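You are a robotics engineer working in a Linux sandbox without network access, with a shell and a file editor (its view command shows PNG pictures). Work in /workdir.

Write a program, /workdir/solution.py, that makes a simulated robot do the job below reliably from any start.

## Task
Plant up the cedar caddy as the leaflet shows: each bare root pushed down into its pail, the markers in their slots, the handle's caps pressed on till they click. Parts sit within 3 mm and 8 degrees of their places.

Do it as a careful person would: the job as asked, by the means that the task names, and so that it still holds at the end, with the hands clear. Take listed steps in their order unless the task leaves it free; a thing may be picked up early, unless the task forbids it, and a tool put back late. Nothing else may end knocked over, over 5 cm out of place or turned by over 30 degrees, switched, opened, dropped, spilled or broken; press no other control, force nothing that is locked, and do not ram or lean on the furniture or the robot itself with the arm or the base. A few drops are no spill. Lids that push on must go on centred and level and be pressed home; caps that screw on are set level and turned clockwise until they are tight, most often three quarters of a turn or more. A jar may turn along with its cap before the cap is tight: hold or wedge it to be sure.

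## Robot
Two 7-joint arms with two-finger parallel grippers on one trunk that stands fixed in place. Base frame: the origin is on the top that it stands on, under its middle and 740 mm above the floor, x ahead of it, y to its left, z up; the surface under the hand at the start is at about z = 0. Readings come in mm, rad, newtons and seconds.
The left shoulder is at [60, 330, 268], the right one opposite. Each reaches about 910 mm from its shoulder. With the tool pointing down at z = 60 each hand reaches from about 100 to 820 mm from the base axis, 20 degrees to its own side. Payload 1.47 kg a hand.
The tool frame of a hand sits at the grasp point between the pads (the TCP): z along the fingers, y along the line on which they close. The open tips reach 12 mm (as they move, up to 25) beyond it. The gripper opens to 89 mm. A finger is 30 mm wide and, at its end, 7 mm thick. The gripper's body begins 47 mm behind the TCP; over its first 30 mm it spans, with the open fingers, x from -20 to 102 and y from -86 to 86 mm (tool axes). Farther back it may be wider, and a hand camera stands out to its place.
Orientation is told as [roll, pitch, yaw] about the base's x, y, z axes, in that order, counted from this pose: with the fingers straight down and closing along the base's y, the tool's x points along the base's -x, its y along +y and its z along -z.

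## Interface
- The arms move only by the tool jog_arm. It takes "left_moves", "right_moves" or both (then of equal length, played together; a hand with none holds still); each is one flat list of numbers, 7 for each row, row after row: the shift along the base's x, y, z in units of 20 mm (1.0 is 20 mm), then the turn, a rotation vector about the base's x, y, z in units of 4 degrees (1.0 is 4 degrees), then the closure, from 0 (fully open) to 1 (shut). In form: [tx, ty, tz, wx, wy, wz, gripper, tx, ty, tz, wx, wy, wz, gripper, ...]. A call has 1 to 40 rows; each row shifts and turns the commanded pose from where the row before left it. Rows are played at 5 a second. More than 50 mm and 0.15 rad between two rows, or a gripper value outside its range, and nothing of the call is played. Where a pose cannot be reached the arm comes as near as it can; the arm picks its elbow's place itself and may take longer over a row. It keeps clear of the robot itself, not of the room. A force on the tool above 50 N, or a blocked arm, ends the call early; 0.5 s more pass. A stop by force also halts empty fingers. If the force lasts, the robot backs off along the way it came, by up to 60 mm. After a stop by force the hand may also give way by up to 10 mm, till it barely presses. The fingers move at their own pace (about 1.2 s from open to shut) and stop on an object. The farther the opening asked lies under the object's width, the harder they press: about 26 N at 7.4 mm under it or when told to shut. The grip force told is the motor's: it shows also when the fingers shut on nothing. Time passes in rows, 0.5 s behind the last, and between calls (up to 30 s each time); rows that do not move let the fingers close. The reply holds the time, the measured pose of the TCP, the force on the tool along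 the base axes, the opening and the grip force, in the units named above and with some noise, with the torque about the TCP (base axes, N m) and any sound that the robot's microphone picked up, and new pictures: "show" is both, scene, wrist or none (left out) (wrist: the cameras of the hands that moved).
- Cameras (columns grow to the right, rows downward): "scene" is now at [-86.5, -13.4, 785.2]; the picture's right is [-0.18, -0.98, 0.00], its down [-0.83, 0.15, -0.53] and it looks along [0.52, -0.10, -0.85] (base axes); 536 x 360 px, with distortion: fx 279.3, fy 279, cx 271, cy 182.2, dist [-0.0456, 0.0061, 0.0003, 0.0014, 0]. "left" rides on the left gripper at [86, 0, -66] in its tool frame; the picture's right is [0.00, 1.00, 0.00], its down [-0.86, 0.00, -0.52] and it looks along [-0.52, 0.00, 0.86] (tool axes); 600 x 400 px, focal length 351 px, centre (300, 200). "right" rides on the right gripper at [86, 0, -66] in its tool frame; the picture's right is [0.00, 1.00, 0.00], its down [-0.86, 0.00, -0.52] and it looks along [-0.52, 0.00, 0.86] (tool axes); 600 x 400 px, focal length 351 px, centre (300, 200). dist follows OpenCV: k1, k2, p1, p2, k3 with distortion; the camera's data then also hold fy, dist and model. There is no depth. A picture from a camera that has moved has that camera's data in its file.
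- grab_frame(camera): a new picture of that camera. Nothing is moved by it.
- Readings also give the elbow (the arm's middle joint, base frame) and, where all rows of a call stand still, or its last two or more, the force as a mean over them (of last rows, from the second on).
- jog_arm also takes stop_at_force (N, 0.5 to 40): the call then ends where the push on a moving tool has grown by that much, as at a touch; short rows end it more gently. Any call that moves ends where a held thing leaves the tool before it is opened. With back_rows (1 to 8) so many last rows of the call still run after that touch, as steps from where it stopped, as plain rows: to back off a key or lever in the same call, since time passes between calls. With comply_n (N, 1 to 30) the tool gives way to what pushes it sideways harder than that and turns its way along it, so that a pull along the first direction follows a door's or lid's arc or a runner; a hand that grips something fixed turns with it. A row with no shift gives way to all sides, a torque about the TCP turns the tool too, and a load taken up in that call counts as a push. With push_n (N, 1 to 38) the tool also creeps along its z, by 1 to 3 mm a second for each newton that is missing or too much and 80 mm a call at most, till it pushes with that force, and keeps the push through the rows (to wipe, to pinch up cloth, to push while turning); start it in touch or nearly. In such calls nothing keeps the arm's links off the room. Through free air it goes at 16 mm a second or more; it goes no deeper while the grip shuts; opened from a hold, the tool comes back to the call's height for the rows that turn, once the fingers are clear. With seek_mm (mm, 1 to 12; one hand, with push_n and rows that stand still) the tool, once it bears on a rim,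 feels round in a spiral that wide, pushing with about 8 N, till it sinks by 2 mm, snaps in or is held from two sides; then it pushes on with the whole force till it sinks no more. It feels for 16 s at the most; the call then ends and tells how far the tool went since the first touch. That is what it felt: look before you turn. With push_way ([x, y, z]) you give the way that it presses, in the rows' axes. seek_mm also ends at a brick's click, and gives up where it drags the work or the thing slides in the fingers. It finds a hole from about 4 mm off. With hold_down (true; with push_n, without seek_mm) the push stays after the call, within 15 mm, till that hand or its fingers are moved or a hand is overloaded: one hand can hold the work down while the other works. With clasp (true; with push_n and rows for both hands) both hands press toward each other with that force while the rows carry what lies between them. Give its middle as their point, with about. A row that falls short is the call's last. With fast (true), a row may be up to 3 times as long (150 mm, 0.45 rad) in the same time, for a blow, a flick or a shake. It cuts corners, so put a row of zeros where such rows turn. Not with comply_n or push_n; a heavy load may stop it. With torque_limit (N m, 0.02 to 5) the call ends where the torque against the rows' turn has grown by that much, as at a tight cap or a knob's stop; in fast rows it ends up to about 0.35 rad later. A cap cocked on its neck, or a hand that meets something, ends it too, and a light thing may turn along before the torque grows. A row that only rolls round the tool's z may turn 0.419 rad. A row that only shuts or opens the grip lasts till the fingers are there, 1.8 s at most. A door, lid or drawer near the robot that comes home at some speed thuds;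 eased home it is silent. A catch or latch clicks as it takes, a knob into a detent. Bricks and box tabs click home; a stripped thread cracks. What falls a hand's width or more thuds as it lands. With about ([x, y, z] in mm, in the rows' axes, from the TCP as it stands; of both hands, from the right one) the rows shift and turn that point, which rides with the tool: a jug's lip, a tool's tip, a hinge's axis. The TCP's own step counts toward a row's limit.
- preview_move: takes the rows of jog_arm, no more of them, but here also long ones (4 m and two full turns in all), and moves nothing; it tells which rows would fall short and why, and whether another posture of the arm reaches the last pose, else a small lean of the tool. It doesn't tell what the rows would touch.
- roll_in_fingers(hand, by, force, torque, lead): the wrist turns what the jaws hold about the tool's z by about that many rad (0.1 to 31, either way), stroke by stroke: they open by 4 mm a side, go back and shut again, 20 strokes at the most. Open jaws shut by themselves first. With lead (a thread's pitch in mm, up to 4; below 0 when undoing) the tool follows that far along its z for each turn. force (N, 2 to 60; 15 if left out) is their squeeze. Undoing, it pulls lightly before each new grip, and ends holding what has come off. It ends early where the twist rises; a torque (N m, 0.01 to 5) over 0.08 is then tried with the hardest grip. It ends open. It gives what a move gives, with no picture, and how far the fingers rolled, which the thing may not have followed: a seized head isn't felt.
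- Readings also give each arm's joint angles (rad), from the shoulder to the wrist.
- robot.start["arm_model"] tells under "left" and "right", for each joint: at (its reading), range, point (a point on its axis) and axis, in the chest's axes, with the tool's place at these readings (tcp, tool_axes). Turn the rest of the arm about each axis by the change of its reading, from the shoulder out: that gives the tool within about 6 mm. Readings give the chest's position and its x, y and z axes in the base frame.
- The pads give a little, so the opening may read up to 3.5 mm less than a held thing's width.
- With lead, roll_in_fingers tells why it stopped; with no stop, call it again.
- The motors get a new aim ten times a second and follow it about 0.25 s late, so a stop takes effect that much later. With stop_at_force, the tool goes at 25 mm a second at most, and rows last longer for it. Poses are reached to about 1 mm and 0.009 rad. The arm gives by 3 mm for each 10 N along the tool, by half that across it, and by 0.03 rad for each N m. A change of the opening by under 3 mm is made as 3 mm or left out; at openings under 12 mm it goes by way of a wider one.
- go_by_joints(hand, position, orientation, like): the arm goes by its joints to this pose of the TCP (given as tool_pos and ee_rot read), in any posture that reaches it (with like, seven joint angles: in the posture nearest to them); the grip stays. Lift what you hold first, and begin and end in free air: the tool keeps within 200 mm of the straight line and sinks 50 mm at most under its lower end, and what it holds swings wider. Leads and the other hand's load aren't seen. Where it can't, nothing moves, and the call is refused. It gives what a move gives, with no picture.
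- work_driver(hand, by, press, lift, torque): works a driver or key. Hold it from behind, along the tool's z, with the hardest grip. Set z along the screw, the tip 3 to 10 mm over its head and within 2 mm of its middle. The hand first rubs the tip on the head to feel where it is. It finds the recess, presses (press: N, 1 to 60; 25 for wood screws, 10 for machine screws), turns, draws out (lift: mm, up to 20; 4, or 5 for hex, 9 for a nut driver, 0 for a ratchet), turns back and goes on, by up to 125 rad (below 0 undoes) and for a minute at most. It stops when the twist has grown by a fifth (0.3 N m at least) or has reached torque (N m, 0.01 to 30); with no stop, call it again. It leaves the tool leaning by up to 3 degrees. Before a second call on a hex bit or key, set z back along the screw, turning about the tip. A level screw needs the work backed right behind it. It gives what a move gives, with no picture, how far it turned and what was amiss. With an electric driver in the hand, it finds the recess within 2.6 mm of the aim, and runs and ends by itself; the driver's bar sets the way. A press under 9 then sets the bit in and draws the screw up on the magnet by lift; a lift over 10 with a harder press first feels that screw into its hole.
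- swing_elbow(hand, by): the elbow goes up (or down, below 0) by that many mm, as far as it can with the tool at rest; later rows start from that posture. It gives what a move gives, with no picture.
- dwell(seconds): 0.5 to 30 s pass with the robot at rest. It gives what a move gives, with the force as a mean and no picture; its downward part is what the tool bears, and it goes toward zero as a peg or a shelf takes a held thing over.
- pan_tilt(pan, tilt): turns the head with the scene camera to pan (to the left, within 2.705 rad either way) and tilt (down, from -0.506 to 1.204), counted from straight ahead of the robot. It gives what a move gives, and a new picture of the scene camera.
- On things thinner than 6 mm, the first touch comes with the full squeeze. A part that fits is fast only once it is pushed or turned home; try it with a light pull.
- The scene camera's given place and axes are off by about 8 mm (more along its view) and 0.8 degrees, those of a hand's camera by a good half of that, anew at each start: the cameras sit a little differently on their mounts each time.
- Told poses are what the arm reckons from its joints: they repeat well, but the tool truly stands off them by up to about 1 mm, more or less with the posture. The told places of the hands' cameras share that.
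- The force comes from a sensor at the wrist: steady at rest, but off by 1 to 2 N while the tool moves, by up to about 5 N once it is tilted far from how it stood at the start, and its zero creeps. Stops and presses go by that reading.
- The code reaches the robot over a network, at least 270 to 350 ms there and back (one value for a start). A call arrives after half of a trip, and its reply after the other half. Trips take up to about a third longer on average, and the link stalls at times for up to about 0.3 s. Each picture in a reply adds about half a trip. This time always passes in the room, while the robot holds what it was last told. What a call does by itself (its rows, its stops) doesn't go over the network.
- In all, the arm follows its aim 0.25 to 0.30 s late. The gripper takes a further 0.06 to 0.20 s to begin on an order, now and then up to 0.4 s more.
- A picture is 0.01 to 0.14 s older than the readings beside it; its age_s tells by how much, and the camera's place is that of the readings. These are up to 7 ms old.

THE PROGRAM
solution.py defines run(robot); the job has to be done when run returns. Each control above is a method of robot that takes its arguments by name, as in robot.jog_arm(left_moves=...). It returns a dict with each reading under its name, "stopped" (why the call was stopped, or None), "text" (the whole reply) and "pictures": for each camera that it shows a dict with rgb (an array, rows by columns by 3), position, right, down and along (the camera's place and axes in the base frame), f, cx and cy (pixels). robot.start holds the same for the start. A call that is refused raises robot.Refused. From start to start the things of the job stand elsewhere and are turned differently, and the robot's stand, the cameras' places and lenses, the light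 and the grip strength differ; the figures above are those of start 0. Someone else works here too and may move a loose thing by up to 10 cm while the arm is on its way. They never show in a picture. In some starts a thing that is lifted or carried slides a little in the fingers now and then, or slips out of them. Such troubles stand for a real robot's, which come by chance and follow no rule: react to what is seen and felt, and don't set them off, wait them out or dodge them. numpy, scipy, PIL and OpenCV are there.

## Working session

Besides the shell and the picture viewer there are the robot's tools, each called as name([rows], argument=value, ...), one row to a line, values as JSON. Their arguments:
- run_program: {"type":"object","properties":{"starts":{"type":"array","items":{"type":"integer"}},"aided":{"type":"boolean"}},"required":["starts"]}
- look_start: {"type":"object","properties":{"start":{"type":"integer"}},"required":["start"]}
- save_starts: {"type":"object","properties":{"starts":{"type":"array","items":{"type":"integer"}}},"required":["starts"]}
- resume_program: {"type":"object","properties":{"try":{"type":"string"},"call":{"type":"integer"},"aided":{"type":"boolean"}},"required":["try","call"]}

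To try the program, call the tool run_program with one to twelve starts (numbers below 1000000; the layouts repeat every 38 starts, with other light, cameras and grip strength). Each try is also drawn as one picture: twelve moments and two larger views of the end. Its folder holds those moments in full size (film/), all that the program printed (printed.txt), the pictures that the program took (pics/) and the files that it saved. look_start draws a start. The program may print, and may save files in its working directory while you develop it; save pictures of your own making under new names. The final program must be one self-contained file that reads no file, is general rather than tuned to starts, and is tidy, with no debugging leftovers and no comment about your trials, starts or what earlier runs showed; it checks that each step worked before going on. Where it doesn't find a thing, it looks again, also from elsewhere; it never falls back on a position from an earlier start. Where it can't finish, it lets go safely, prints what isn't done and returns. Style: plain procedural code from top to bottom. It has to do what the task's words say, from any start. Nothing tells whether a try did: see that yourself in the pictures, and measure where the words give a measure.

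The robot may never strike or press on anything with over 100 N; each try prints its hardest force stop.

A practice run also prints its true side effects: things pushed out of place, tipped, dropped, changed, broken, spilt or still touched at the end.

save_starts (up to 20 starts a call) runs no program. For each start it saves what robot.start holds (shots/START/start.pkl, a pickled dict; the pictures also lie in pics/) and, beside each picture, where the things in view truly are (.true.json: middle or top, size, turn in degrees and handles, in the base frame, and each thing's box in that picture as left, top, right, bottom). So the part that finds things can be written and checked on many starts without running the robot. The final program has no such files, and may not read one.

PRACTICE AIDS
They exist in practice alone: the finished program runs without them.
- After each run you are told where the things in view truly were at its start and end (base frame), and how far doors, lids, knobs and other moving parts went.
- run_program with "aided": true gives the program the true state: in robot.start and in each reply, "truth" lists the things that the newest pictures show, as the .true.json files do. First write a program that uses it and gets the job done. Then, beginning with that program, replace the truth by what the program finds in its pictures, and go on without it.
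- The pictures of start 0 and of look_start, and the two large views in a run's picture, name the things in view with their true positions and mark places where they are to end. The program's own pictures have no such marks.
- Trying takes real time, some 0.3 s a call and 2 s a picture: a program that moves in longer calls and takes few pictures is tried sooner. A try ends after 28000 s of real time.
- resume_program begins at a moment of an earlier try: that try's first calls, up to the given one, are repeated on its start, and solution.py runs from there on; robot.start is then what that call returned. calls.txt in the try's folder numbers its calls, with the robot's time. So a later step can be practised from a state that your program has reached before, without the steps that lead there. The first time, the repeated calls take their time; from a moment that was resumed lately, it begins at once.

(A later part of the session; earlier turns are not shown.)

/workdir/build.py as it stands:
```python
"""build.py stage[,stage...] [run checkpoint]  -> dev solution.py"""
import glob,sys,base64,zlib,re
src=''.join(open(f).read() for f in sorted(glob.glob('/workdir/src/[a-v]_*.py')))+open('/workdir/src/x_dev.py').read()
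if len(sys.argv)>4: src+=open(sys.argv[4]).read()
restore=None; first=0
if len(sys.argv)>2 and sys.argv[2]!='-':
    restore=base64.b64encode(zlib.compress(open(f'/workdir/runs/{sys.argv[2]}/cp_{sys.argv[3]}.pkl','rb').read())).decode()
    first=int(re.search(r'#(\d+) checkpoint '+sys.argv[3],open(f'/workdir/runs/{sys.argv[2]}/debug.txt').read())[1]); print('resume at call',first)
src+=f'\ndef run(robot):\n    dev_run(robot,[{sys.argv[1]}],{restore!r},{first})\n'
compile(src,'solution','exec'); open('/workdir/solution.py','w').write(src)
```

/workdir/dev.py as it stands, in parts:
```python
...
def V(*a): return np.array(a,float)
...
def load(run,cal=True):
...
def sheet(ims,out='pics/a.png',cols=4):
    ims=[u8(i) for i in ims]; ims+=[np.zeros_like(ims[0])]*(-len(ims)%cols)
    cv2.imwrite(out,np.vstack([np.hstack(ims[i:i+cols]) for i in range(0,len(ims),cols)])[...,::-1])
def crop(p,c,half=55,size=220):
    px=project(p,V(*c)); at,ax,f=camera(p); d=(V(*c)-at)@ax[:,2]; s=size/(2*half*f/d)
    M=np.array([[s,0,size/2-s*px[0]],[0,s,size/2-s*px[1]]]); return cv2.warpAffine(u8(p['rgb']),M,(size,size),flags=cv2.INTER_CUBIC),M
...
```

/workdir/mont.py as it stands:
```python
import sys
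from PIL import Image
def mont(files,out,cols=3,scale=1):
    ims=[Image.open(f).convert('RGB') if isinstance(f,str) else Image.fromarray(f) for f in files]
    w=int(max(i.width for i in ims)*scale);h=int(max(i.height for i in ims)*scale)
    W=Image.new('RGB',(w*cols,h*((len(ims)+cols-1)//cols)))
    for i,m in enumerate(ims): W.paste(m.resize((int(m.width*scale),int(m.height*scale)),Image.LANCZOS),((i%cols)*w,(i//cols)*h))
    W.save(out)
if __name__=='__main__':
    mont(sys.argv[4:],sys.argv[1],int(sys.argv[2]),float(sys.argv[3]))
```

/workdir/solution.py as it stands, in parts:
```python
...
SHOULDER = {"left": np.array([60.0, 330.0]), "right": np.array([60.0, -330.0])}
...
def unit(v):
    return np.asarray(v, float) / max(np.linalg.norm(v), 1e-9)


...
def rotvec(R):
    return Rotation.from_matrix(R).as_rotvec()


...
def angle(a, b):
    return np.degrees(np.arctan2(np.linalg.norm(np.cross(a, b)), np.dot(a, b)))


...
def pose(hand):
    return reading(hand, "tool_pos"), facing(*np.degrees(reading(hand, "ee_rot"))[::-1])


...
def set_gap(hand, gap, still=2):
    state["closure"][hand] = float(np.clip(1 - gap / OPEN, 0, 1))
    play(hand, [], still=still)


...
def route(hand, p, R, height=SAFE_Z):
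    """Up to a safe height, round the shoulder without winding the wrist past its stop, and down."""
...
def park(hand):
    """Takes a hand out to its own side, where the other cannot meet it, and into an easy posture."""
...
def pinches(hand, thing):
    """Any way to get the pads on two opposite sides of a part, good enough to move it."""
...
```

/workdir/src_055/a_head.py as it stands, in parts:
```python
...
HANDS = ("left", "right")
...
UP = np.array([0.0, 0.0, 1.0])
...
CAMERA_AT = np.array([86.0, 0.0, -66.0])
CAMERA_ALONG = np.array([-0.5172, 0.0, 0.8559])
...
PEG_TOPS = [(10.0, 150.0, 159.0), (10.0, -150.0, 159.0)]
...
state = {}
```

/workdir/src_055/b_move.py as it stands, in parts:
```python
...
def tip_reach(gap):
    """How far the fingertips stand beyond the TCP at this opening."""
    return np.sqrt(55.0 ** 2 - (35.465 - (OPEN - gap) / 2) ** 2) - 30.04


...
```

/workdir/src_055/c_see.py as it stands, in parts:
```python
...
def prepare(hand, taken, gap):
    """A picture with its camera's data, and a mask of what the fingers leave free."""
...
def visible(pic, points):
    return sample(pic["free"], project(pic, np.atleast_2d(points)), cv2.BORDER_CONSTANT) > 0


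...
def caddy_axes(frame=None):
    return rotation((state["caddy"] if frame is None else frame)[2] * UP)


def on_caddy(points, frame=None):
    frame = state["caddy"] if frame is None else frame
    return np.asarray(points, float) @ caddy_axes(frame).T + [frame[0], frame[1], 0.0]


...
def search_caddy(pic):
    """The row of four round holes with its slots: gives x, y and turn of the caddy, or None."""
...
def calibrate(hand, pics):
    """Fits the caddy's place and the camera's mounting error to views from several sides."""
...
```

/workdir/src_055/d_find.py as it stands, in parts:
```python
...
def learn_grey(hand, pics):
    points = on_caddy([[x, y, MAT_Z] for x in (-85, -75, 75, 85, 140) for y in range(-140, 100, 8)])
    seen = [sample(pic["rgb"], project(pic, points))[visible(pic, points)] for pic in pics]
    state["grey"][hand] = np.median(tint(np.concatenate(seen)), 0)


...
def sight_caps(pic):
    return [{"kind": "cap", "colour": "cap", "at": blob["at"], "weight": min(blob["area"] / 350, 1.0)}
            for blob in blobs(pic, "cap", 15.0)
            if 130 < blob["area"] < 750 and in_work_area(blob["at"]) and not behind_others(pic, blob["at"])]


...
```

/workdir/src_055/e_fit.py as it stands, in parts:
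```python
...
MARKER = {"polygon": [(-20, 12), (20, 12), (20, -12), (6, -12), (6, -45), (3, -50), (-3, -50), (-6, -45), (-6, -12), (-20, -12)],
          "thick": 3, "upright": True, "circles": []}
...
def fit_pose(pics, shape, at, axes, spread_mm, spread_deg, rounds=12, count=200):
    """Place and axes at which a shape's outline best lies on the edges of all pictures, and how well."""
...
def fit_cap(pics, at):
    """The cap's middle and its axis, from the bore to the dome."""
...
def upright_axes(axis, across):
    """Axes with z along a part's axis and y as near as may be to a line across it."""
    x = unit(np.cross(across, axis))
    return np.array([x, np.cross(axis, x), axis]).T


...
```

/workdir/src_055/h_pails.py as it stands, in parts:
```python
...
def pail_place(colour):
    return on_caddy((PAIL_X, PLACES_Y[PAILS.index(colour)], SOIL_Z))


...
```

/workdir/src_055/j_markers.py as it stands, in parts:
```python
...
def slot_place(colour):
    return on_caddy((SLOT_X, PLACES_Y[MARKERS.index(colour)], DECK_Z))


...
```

View /workdir/runs/055_start105/film.png

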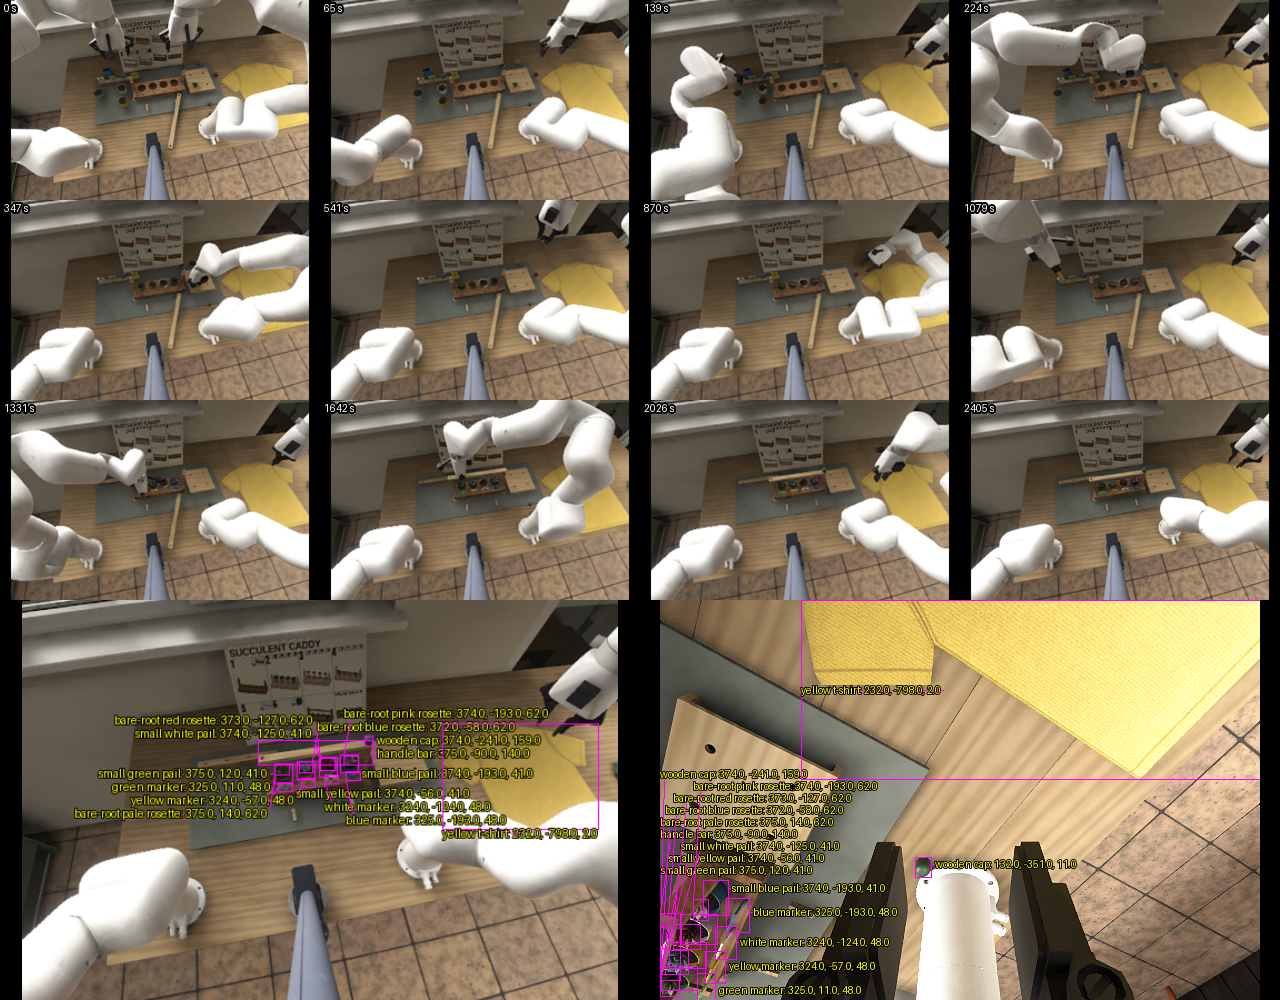

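```bash
cd /workdir && cat > fin.py <<'EOF'
from dev import *
import json
def loadfinal(run):
    P=[]
    for f in sorted(glob.glob(f'/workdir/runs/{run}/pics/*.png'),key=lambda f:int(os.path.basename(f).split('_')[0])):
        n,h=os.path.basename(f)[:-4].split('_')
        if int(n)>0: P.append((int(n),h,f))
    def get(n,h,f):
        d=json.load(open(f[:-4]+'.json')); d['rgb']=cv2.imread(f)[...,::-1]
        return dict(prepare(h,d,40),other=V(230,600 if h=='right' else -600,390),call=n)
    state.update(fix={h:np.zeros(7) for h in HANDS},grey={},things=[],placed=[],not_there=[],failed=[],thorough=False,caddy=None)
    for h in ('right','left'):
        mine=[p for p in P if p[1]==h]
        if state['caddy'] is None: state['caddy']=search_caddy(get(*mine[0])); mine=mine[1:]
        pics=[get(*p) for p in mine[:7]]; calibrate(h,pics); learn_grey(h,pics)
    return P,get
EOF
cat > t_x.py <<'EOF'
from fin import *
P,get=loadfinal('055_start105'); print(state['caddy'])
ims=[]
for p in P:
    if p[0]<60 or p[0]>820:
        q=get(*p); c=[s['at'][:2].round() for s in sight_caps(q) if np.linalg.norm(s['at'][:2]-(137,-360))<35]
        if c and (p[0]<1130): print(p[0],p[1][0],c[0],end='; ')
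for calls in ((1059,1061,1063),(1117,1119,1121),(1458,1460,1462)):
    ps=[get(*p) for p in P if p[0] in calls]; f=fit_cap(ps,V(135,-357,12)); print('\n',calls,f and (f['at'],f['axis'],f['clear']))
    ims+=[crop(q,(135,-355,10),70,240)[0] for q in ps[:2]]
ims+=[crop(get(*p),(160,-365,10),90,240)[0] for p in P if p[0] in (987,989,991,993,995,1048)]
sheet(ims,cols=6)
EOF
python t_x.py; sed -n '985,1130p' runs/055_start105/calls.txt | awk '{printf "%s ", ($4=="jog_arm"?"j":$4=="preview_move"?"P":$4=="grab_frame"?"G":$4)}'; echo; sed -n '1p;$p' runs/055_start105/calls.txt; grep -c preview runs/055_start105/calls.txt
```

```text
[364.12 -89.62   0.  ]
32 r [ 142. -366.]; 829 l [ 145. -362.]; 832 r [ 142. -363.]; 838 r [ 143. -364.]; 955 r [ 145. -368.]; 959 r [ 143. -365.]; 961 r [ 144. -366.]; 963 r [ 141. -366.]; 967 r [ 145. -366.]; 991 r [ 143. -365.]; 993 r [ 143. -366.]; 995 r [ 141. -366.]; 1011 l [ 143. -364.]; 1013 l [ 144. -364.]; 1015 l [ 142. -365.]; 1021 r [ 143. -364.]; 1023 r [ 144. -366.]; 1025 r [ 141. -366.]; 1048 r [ 143. -369.]; 1059 r [ 134. -349.]; 1061 r [ 135. -350.]; 1063 r [ 133. -351.]; 1097 l [ 135. -349.]; 1099 l [ 140. -348.]; 1101 l [ 134. -350.]; 1117 r [ 134. -349.]; 1119 r [ 135. -351.]; 1121 r [ 133. -351.]; 
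 (1059, 1061, 1063) (array([ 131.09, -350.92,   11.86]), array([ 0., -0.,  1.]), np.float64(0.9546578456474397))

 (1117, 1119, 1121) (array([ 131.01, -351.2 ,   11.75]), array([0., 0., 1.]), np.float64(0.9503379168948801))

 (1458, 1460, 1462) (array([ 130.91, -351.24,   11.51]), array([ 0., -0.,  1.]), np.float64(0.9617869019607206))
G j j j j j j j j j j G j G j G P P P P P P P P P P P P P P P P P P P P P P P P P P P P P P P j j G j G j G P P P P P P P P P P P P j j G j G j G P P P P P P P P P P P P P P P P P P P P P P P P P P P P P P j j G j G j G P P P P P P P P P P P P j j G j G j G P P P P P P P P P P P P P P P P P 
1 7.6 s jog_arm
1402 2405.0 s jog_arm
364
```

View /workdir/pics/a.png

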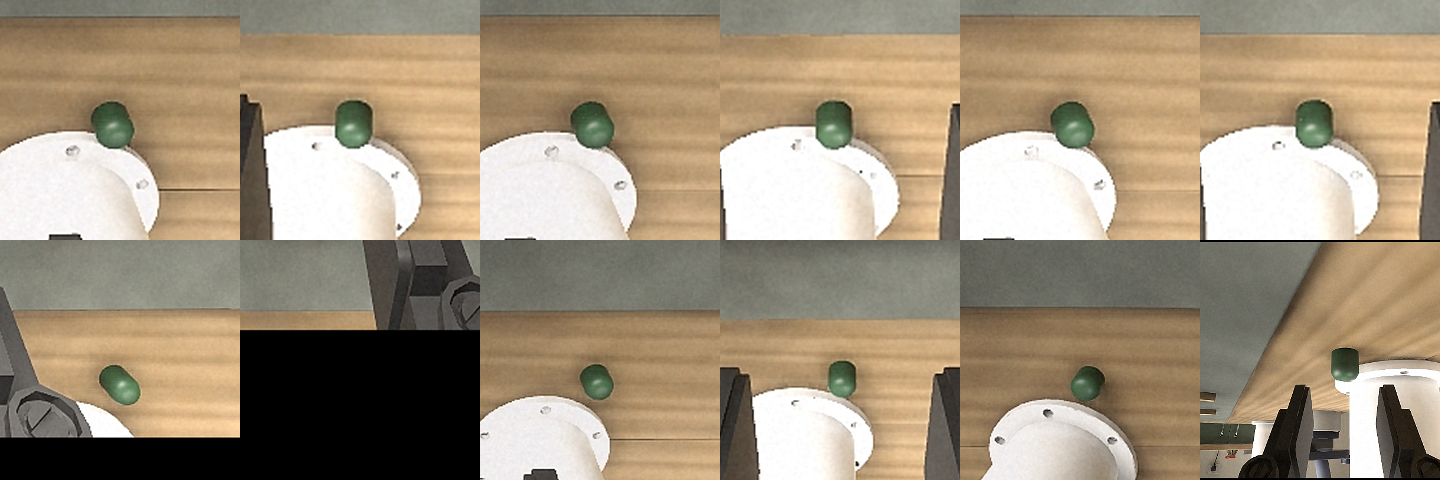

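```bash
cd /workdir && cat > t_x.py <<'EOF'
from fin import *
P,get=loadfinal('055_start108'); print(state['caddy'])
groups=[]
for p in P:
    if p[0]<560 or p[0]>1345: continue
    if groups and groups[-1][-1][1]==p[1] and p[0]-groups[-1][-1][0]<=3 and len(groups[-1])<6: groups[-1].append(p)
    else: groups.append([p])
top=on_caddy(PEG_TOPS); 
for g in groups:
    if len(g)<2: continue
    ps=[get(*p) for p in g]; out=[]
    for c in ('green','blue'):
        pl=pail_place(c); vis=[q for q in ps if visible(q,pl).all()]
        if len(vis)>=2:
            s=slot_place(c)+25*UP
            at,ax,cl=max((fit_pose(vis,MARKER,s+u*UP,upright_axes(UP,caddy_axes()[:,0]),1.5,1.5,6,80) for u in (0,5)),key=lambda f:f[2])
            if cl>0.55: out.append(f'{c[0]} {(at-s).round(1)} {cl:.2f}')
    if out: print(g[0][0],g[0][1][0],*out)
EOF
time python t_x.py; sed -n '1000,1290p' runs/055_start108/calls.txt | awk '{printf "%s", ($4=="jog_arm"?"j":$4=="preview_move"?"P":$4=="grab_frame"?"G":"B")}'
```

```text
[ 365.37 -189.84   -0.  ]
839 l g [-0.5  1.2  1.4] 0.64
871 l g [-0.6  1.6  1.3] 0.60
883 l g [-0.3  1.8  2.3] 0.60
962 r g [1.  2.3 0.6] 0.70
975 l g [-1.3  0.4  0. ] 0.63
988 l g [-0.5  1.2  1.1] 0.79
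1047 r b [2.1 1.2 1.5] 0.71
1137 r g [1.  2.5 1.9] 0.65 b [1.5 1.7 2. ] 0.64
1188 r b [6.  1.5 7.2] 0.79
1219 l g [3.8 1.5 6.3] 0.77
1245 l g [3.6 1.5 5.3] 0.74
1260 l g [2.4 0.9 4.5] 0.66
1281 l g [2.5 0.6 4.7] 0.69 b [ 1.9 -2.1  2.8] 0.61
1294 r g [4.9 1.3 4.7] 0.62 b [5.5 0.6 3.4] 0.66
1306 r g [5.7 1.9 6.3] 0.73 b [6.4 1.6 6.1] 0.67
1318 r b [6.5 0.2 6.6] 0.73
jjjGjGjGjjGjGjGjjjjjjjjjjjjjjjjjjjjjjjjjjjjjjjjjjjjjjjjjjjjjjjjjjjjjGjjjGjGjGjGjGjGjGPjjGjjjPjjGjGjGjjjjjjPjjjjjjjjjjjjjjjGjGjGjGjGjGjGjGPjjGjjjPjjjjjjjGjGjGjjGjGjGPjjGjjjPjjjjjjGjGjGPjjGjjjPjjGjGjGjjjjjjjjjjjjjjjGjGjGjGjGjGjjGjGjGjGjGjGjGjGjGjGjGjGjGjGjGjGjjBjGjGjGjGjGjGjjGjGjGjGjGjGjGjGjG
real	0m13.244s
user	0m12.571s
sys	0m0.376s
```

```bash
cd /workdir && cat > t_x.py <<'EOF'
from fin import *
P,get=loadfinal('055_start105')
q=get(*[p for p in P if p[0]==1048][0])
mounted=np.array([[0,1,0],[-CAMERA_ALONG[2],0,CAMERA_ALONG[0]],CAMERA_ALONG]); R=q['axes']@mounted; p=q['at']-R@CAMERA_AT+45*R[:,2]
print('used',p,'z',R[:,2],'y',R[:,1],'x',R[:,0],'cap in tool',(V(141,-367,11)-p)@R,'tip',tip_reach(22))
for at in (V(141,-366.5,11.5),V(131,-351,11.5)):
  cap=dict(kind='cap',colour='cap',at=at,axis=UP,clear=.9); state['things']=[cap]
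  for h in HANDS:
    for name,f in (('plan',plan_cap),('pinch',pinches),('shove',plan_shove)):
        o=sorted(f(h,cap),key=lambda o:o['cost']); print(at[:2],h,name,len(o))
        for x in o[:2]: print('     ',round(x['cost'],1),round(x['room'],1),x['R'][:,2],x['R'][:,0],x['grip']['point'],x.get('by',''))
EOF
time python t_x.py; grep -h PREVIEW runs/05[23]_*/debug.txt | sed 's/^#[0-9]* //; s/[0-9.]\+/N/g' | sort | uniq -c | sort -rn | head
```

```text
used [ 152.49 -388.21   30.72] z [-0.31  0.53 -0.79] y [-0.87 -0.5   0.  ] x [ 0.39 -0.69 -0.61] cap in tool [-6.96 -0.6  30.36] tip 24.924886745994485
[ 141.  -366.5] left plan 16
      67.8 2.8 [-0.59 -0.16 -0.79] [-0.76 -0.2   0.62] [-7.23  0.   21.5 ] 
      69.7 2.3 [-0.59 -0.16 -0.79] [ 0.76  0.2  -0.62] [ 7.23  0.   21.5 ] 
[ 141.  -366.5] left pinch 249
      32.6 3.7 [-0.15 -0.55 -0.82] [ 0.97 -0.26 -0.  ] [-9.    0.04 25.94] 
      35.1 3.7 [-0.29 -0.5  -0.82] [ 0.87 -0.5   0.  ] [-9.    0.04 25.94] 
[ 141.  -366.5] left shove 17
      -10.1 6.2 [-0.56 -0.32 -0.77] [-0.66 -0.38  0.64] [ 0.    0.   24.21] [-21.74 -81.14  -0.  ]
      -9.4 2.9 [-0.56 -0.32 -0.77] [ 0.66  0.38 -0.64] [ 0.    0.   24.21] [-21.74 -81.14  -0.  ]
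[ 141.  -366.5] right plan 84
      19.3 7.4 [-0.53  0.31 -0.79] [ 0.68 -0.39 -0.62] [ 7.23  0.   21.5 ] 
      20.2 8.3 [-0.53  0.31 -0.79] [ 0.68 -0.39 -0.62] [10.83  0.   20.1 ] 
[ 141.  -366.5] right pinch 917
      12.4 8.4 [-0.53  0.31 -0.79] [ 0.68 -0.39 -0.62] [ 9.35  0.   21.14] 
      12.6 12.4 [-0.53  0.31 -0.79] [ 0.68 -0.39 -0.62] [ 9.35 -0.   26.14] 
[ 141.  -366.5] right shove 157
      -18.1 6.0 [-0.33  0.09 -0.94] [ 0.91 -0.24 -0.34] [ 0.    0.   24.21] [-21.74 -81.14  -0.  ]
      -16.5 6.0 [-0.33  0.09 -0.94] [ 0.91 -0.24 -0.34] [ 0.    0.   24.21] [-21.74 -81.14  -0.  ]
[ 131. -351.] left plan 0
[ 131. -351.] left pinch 59
      49.3 5.2 [-0.33 -0.09 -0.94] [ 0.91  0.24 -0.34] [-17.81  -0.    29.17] 
      51.4 5.9 [-0.33 -0.09 -0.94] [ 0.91  0.24 -0.34] [-17.81  -0.    29.17] 
[ 131. -351.] left shove 3
      -8.9 6.2 [-0.56 -0.32 -0.77] [ 0.66  0.38 -0.64] [ 0.    0.   24.21] [ -32.09 -119.77   -0.  ]
      5.8 3.7 [-0.45 -0.45 -0.77] [ 0.54  0.54 -0.64] [ 0.    0.   24.21] [  -0. -124.   -0.]
[ 131. -351.] right plan 2
      54.8 2.3 [-0.77  0.   -0.64] [-0.64  0.    0.77] [-7.53  0.   21.21] 
      56.8 2.3 [-0.77  0.   -0.64] [-0.64  0.    0.77] [-7.53  0.   21.21] 
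[ 131. -351.] right pinch 277
      17.2 4.3 [-0.59  0.16 -0.79] [ 0.76 -0.2  -0.62] [ 0.35 -0.   26.14] 
      20.2 4.3 [-0.59  0.16 -0.79] [ 0.76 -0.2  -0.62] [ 0.35 -0.   26.14] 
[ 131. -351.] right shove 20
      -9.3 6.2 [-0.56 -0.32 -0.77] [ 0.66  0.38 -0.64] [ 0.    0.   24.21] [ -32.09 -119.77   -0.  ]
      -6.2 2.2 [-0.64  0.   -0.77] [ 0.77 -0.   -0.64] [ 0.    0.   24.21] [  -0. -124.   -0.]
     29 PREVIEW : row N (row N: the arm would meet the robot's body; short by N mm and N rad; no clear posture reaches the last p
     10 PREVIEW : row N (row N: the arm would meet the robot's body; short by N mm and N rad; no clear posture reaches the last pos
      5 PREVIEW : row N, N (row N: the arm would meet the robot's body; short by N mm and N rad; no clear posture reaches the las
      4 PREVIEW : row N, N (row N: joint N, N at its end (N is at the shoulder); short by N mm and N rad; another posture of the
      3 PREVIEW : row N, N (row N: the arm would meet the robot's body; short by N mm and N rad; no clear posture reaches the la
      2 PREVIEW : row N, N (row N: the arm would meet the robot's body; short by N mm and N rad; no clear posture reaches the last 
      2 PREVIEW : row N (row N: the arm would meet the robot's body; short by N mm and N rad; another posture of the arm reaches 
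      1 PREVIEW : row N, N (row N: the arm would meet the robot's body; short by N mm and N rad; no clear posture reaches the last p
      1 PREVIEW : row N (row N: the arm would meet the other arm; short by N mm and N rad; no clear posture reaches the last pose
real	0m46.659s
user	0m46.736s
sys	0m0.087s
```

```bash
cd /workdir && cat > x7.py <<'EOF'
def ask(hand,poses):
    way=route(hand,*poses[0]); way=way[:-2:max(1,len(way)//12)]+way[-2:]+poses[1:]
    p0,R0=state["aim"][hand]; rows=[]
    for p,R in way:
        rows+=[*((p-p0)/20),*(np.degrees(rotvec(R@R0.T))/4),state["closure"][hand]]; p0,R0=p,R
    try: r=str(state["robot"].r.preview_move(**{hand+"_moves":[float(v) for v in rows]}))
    except Exception as e: return 'REFUSED '+str(e)[:60]
    return f'n{len(way)} '+r[r.find('fall short')+10:][:190] if 'fall short' in r else 'OK'
def sweep():
    state["caddy"]=V(364.1,-89.6,0); out=[]
    for h in sorted(HANDS,key=lambda h:-abs(pose(h)[0][1])): park(h)
    for h in HANDS: set_gap(h,30,still=5)
    for at in (V(141,-366.5,11.5),V(131,-351,11.5)):
        cap=dict(kind='cap',colour='cap',at=at,axis=UP,clear=.9); state['things']=[cap]
        for h in ('right','left'):
            for name,f,most in (('plan',plan_cap,50),('shove',plan_shove,25),('pinch',lambda h,c:[o for o in pinches(h,c) if o['grip']['point'][2]<24],40)):
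                seen=[]
                for o in sorted(f(h,cap),key=lambda o:o['cost']):
                    if len(seen)<most*(1 if h=='right' else .4) and all(np.linalg.norm(rotvec(o['R']@Q.T))>0.15 or np.linalg.norm(o['p']-q)>(3 if name=='plan' else 12) for q,Q in seen):
                        seen.append((o['p'],o['R'])); out.append((at,h,name,o,ask(h,[(o['p']+60*o['back'],o['R']),(o['p'],o['R'])])))
    pickle.dump(out,open('sweep.pkl','wb'))
EOF
python build.py sweep - - x7.py && echo "    raise SystemError('test only')" >> solution.py && tail -n 3 solution.py
```

```text
def run(robot):
    dev_run(robot,[sweep],None,0)
    raise SystemError('test only')
```

run_program(starts=[105], aided=true)

```text
start 105: the program crashed; ended at 112 s after 170 calls; force stops 0; side effects: none; picture: runs/056_start105/film.png
truly, at the start (base frame, mm): small green pail middle [380.0, 271.0, 33.0], turned 72.0 degrees; green marker middle [475.0, 185.0, 40.0], turned -90.0 degrees; small yellow pail middle [300.0, 130.0, 33.0], turned -90.0 degrees; yellow marker middle [475.0, 45.0, 40.0], turned -90.0 degrees; small white pail middle [390.0, 130.0, 33.0], turned -90.0 degrees; white marker middle [475.0, 255.0, 40.0], turned -90.0 degrees; small blue pail middle [540.0, 220.0, 31.0], turned 112.0 degrees; blue marker middle [475.0, 115.0, 40.0], turned -90.0 degrees; handle bar middle [147.0, -146.0, 19.0], turned -22.0 degrees; bare-root pale rosette middle [333.0, -315.0, 38.0], turned 118.0 degrees; bare-root blue rosette middle [495.0, -283.0, 31.0], turned 18.0 degrees; bare-root red rosette middle [404.0, -485.0, 14.0], turned 13.0 degrees; bare-root pink rosette middle [509.0, -400.0, 31.0], turned 135.0 degrees; wooden cap middle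 [201.0, -378.0, 19.0], turned 167.0 degrees; wooden cap middle [141.0, -367.0, 11.0], turned 172.0 degrees; cedar caddy middle [365.0, -90.0, 84.0], turned -90.0 degrees
truly, at the end (base frame, mm): small green pail middle [380.0, 271.0, 33.0], turned 72.0 degrees; green marker middle [475.0, 185.0, 40.0], turned -90.0 degrees; small yellow pail middle [300.0, 130.0, 33.0], turned -90.0 degrees; yellow marker middle [475.0, 45.0, 40.0], turned -90.0 degrees; small white pail middle [390.0, 130.0, 33.0], turned -90.0 degrees; white marker middle [475.0, 255.0, 40.0], turned -90.0 degrees; small blue pail middle [540.0, 220.0, 31.0], turned 112.0 degrees; blue marker middle [475.0, 115.0, 40.0], turned -90.0 degrees; handle bar middle [147.0, -146.0, 19.0], turned -22.0 degrees; bare-root pale rosette middle [333.0, -315.0, 38.0], turned 118.0 degrees; bare-root blue rosette middle [495.0, -283.0, 31.0], turned 18.0 degrees; bare-root red rosette middle [404.0, -485.0, 14.0], turned 13.0 degrees; bare-root pink rosette middle [509.0, -400.0, 31.0], turned 135.0 degrees; wooden cap middle [201.0, -378.0, 19.0], turned 167.0 degrees; wooden cap middle [141.0, -367.0, 11.0], turned 172.0 degrees; yellow t-shirt middle [232.0, -798.0, 2.0], its own corners (two of the hem, then the upper outer ends) [[-28.0, -980.0, 2.0], [-28.0, -616.0, 3.0], [359.0, -524.0, 3.0], [359.0, -1073.0, 3.0]], the middle of its top edge [456.0, -798.0, 2.0], 100% lying open
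done ['sweep'] 4 calls 0 pics 204 s
Traceback (most recent call last):
  File "solution.py", line 2461, in run
    raise SystemError('test only')
SystemError: test only
```

```bash
cd /workdir && cp sol_055.py solution.py && cat > t_x.py <<'EOF'
from dev import *
import re
S=pickle.load(open('runs/056_start105/sweep.pkl','rb'))
last=None
for at,h,name,o,r in S:
    key=(tuple(at[:2]),h,name)
    if key!=last: print('==',key); last=key; k=0
    k+=1
    R=o['R']; rad=unit((*(at[:2]-SHOULDER['right']),0)); az=np.degrees(np.arctan2(np.cross(-rad,R[:,2])[2],-rad@R[:,2]))
    if r=='OK' or (h=='right' and k<9 and at[0]>140):
        m=re.search(r'n(\d+) : row ([\d, ]+)\(row \d+: (.{0,45}).*?short by (\d+) mm and ([\d.]+)',r)
        print(f" c{o['cost']:.0f} rm{o['room']:.0f} sl{angle(R[:,2],-UP):.0f} az{az:.0f} xz{R[2,0]:.1f} yz{R[2,1]:.1f} pt{o['grip']['point'][[0,2]].round()} op{o['grip']['open']:.0f}",o.get('by',V())[:2].round(),r if not m else f'n{m[1]} row {m[2]}{m[3][-22:]} {m[4]}')
EOF
python t_x.py
```

```text
== ((np.float64(141.0), np.float64(-366.5)), 'right', 'plan')
 c19 rm7 sl38 az-6 xz-0.6 yz0.0 pt[ 7. 22.] op38 [] n11 : row 11 (row 11: the arm would meet the robot's body; short by 19.0 mm and 0.0 rad; no clear posture reaches the last pose from here)", 'right hand would fall short': "row 11 (row 11: the a
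 c20 rm8 sl38 az-6 xz-0.6 yz0.0 pt[11. 20.] op38 [] n11 : row 11 (row 11: the arm would meet the robot's body; short by 25.0 mm and 0.0 rad; no clear posture reaches the last pose from here)", 'right hand would fall short': "row 11 (row 11: the a
 c26 rm6 sl38 az9 xz-0.6 yz0.0 pt[11. 20.] op38 [] n12 : row 12 (row 12: the arm would meet the robot's body; short by 33.0 mm and 0.0 rad; no clear posture reaches the last pose from here)", 'right hand would fall short': "row 12 (row 12: the a
 c29 rm7 sl50 az-21 xz0.8 yz0.0 pt[-8. 21.] op38 [] n17 : row 17 (row 17: the arm would meet the robot's body; short by 19.0 mm and 0.0 rad; no clear posture reaches the last pose from here)", 'right hand would fall short': "row 17 (row 17: the a
 c32 rm5 sl25 az-6 xz-0.4 yz0.0 pt[ 7. 22.] op38 [] n10 : row 10 (row 10: the arm would meet the robot's body; short by 31.0 mm and 0.0 rad; no clear posture reaches the last pose from here)", 'right hand would fall short': "row 10 (row 10: the a
 c32 rm7 sl38 az-21 xz-0.6 yz0.0 pt[ 7. 22.] op38 [] n10 : row 10 (row 10: the arm would meet the robot's body; short by 26.0 mm and 0.0 rad; no clear posture reaches the last pose from here)", 'right hand would fall short': "row 10 (row 10: the a
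 c32 rm2 sl38 az9 xz-0.6 yz0.0 pt[ 7. 22.] op38 [] n12 : row 12 (row 12: the arm would meet the robot's body; short by 26.0 mm and 0.0 rad; no clear posture reaches the last pose from here)", 'right hand would fall short': "row 12 (row 12: the a
 c33 rm8 sl50 az-21 xz0.8 yz0.0 pt[-11.  20.] op38 [] n17 : row 17 (row 17: the arm would meet the robot's body; short by 24.0 mm and 0.0 rad; no clear posture reaches the last pose from here)", 'right hand would fall short': "row 17 (row 17: the a
== ((np.float64(141.0), np.float64(-366.5)), 'right', 'shove')
 c-18 rm6 sl20 az9 xz-0.3 yz0.0 pt[ 0. 24.] op0 [-22. -81.] n12 : row 11, 12 (row 11: the arm would meet the robot's body; short by 20.0 mm and 0.0 rad; no clear posture reaches the last pose from here)", 'right hand would fall short': "row 11, 12 (row 1
 c-14 rm6 sl20 az24 xz-0.3 yz0.0 pt[ 0. 24.] op0 [ -0. -64.] n12 : row 11, 12 (row 11: the arm would meet the robot's body; short by 17.0 mm and 0.0 rad; no clear posture reaches the last pose from here)", 'right hand would fall short': "row 11, 12 (row 1
 c-13 rm4 sl20 az39 xz-0.3 yz0.0 pt[ 0. 24.] op0 [ -62. -107.] n14 : row 13, 14 (row 13: the arm would meet the robot's body; short by 16.0 mm and 0.0 rad; another posture of the arm reaches the last pose)", 'right hand would fall short': "row 13, 14 (row 1
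 c-12 rm6 sl20 az-6 xz-0.3 yz0.0 pt[ 0. 24.] op0 [ -62. -107.] n12 : row 11, 12 (row 11: the arm would meet the robot's body; short by 18.0 mm and 0.0 rad; another posture of the arm reaches the last pose)", 'right hand would fall short': "row 11, 12 (row 1
 c-12 rm6 sl40 az-21 xz-0.6 yz0.0 pt[ 0. 24.] op0 [  0. 174.] OK
 c-12 rm6 sl40 az-21 xz-0.6 yz0.0 pt[ 0. 24.] op0 [-123. -123.] n11 : row 10, 11 (row 10: the arm would meet the robot's body; short by 6.0 mm and 0.0 rad; another posture of the arm reaches the last pose)", 'right hand would fall short': "row 10, 11 (row 10
 c-12 rm6 sl40 az-21 xz0.6 yz0.0 pt[ 0. 24.] op0 [-123. -123.] n17 : row 16, 17 (row 16: the arm would meet the robot's body; short by 6.0 mm and 0.0 rad; another posture of the arm reaches the last pose)", 'right hand would fall short': "row 16, 17 (row 16
 c-11 rm6 sl40 az24 xz0.6 yz0.0 pt[ 0. 24.] op0 [  0. 174.] OK
 c-4 rm6 sl40 az-36 xz-0.6 yz0.0 pt[ 0. 24.] op0 [22. 81.] OK
 c-4 rm6 sl20 az24 xz-0.3 yz0.0 pt[ 0. 24.] op0 [  0. 174.] OK
 c-1 rm4 sl20 az-36 xz-0.3 yz0.0 pt[ 0. 24.] op0 [22. 81.] OK
 c1 rm6 sl40 az-36 xz0.6 yz0.0 pt[ 0. 24.] op0 [22. 81.] OK
== ((np.float64(141.0), np.float64(-366.5)), 'right', 'pinch')
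 c12 rm8 sl38 az-6 xz-0.6 yz0.0 pt[ 9. 21.] op36 [] n11 : row 11 (row 11: the arm would meet the robot's body; short by 23.0 mm and 0.0 rad; no clear posture reaches the last pose from here)", 'right hand would fall short': "row 11 (row 11: the a
 c20 rm4 sl38 az9 xz-0.6 yz0.0 pt[ 9. 21.] op36 [] n12 : row 12 (row 12: the arm would meet the robot's body; short by 30.0 mm and 0.0 rad; no clear posture reaches the last pose from here)", 'right hand would fall short': "row 12 (row 12: the a
 c22 rm8 sl52 az-21 xz0.8 yz0.0 pt[-9. 21.] op36 [] n17 : row 17 (row 17: the arm would meet the robot's body; short by 19.0 mm and 0.0 rad; no clear posture reaches the last pose from here)", 'right hand would fall short': "row 17 (row 17: the a
 c24 rm3 sl38 az-21 xz-0.6 yz0.0 pt[ 0. 21.] op36 [] OK
 c25 rm6 sl20 az-6 xz-0.3 yz0.0 pt[ 0. 21.] op36 [] n10 : row 10 (row 10: the arm would meet the robot's body; short by 8.0 mm and 0.0 rad; no clear posture reaches the last pose from here; it does with the tool turned by [0.419, -0.244, -0.175] 
 c26 rm8 sl52 az24 xz0.8 yz0.0 pt[-9. 21.] op36 [] n22 : row 22 (row 22: the arm would meet the robot's body; short by 26.0 mm and 0.0 rad; no clear posture reaches the last pose from here)", 'right hand would fall short': "row 22 (row 22: the a
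 c26 rm6 sl20 az9 xz-0.3 yz0.0 pt[ 0. 21.] op36 [] n11 : row 11 (row 11: the arm would meet the robot's body; short by 36.0 mm and 0.0 rad; no clear posture reaches the last pose from here)", 'right hand would fall short': "row 11 (row 11: the a
 c34 rm3 sl20 az-21 xz-0.3 yz0.0 pt[-9. 21.] op36 [] OK
 c39 rm3 sl20 az24 xz-0.3 yz0.0 pt[-9. 21.] op36 [] OK
 c54 rm3 sl20 az-36 xz-0.3 yz0.0 pt[-9. 21.] op36 [] OK
== ((np.float64(141.0), np.float64(-366.5)), 'left', 'plan')
== ((np.float64(141.0), np.float64(-366.5)), 'left', 'shove')
 c19 rm7 sl40 az54 xz0.6 yz0.0 pt[ 0. 24.] op0 [-38. -22.] OK
== ((np.float64(141.0), np.float64(-366.5)), 'left', 'pinch')
== ((np.float64(131.0), np.float64(-351.0)), 'right', 'plan')
== ((np.float64(131.0), np.float64(-351.0)), 'right', 'shove')
== ((np.float64(131.0), np.float64(-351.0)), 'right', 'pinch')
== ((np.float64(131.0), np.float64(-351.0)), 'left', 'shove')
```

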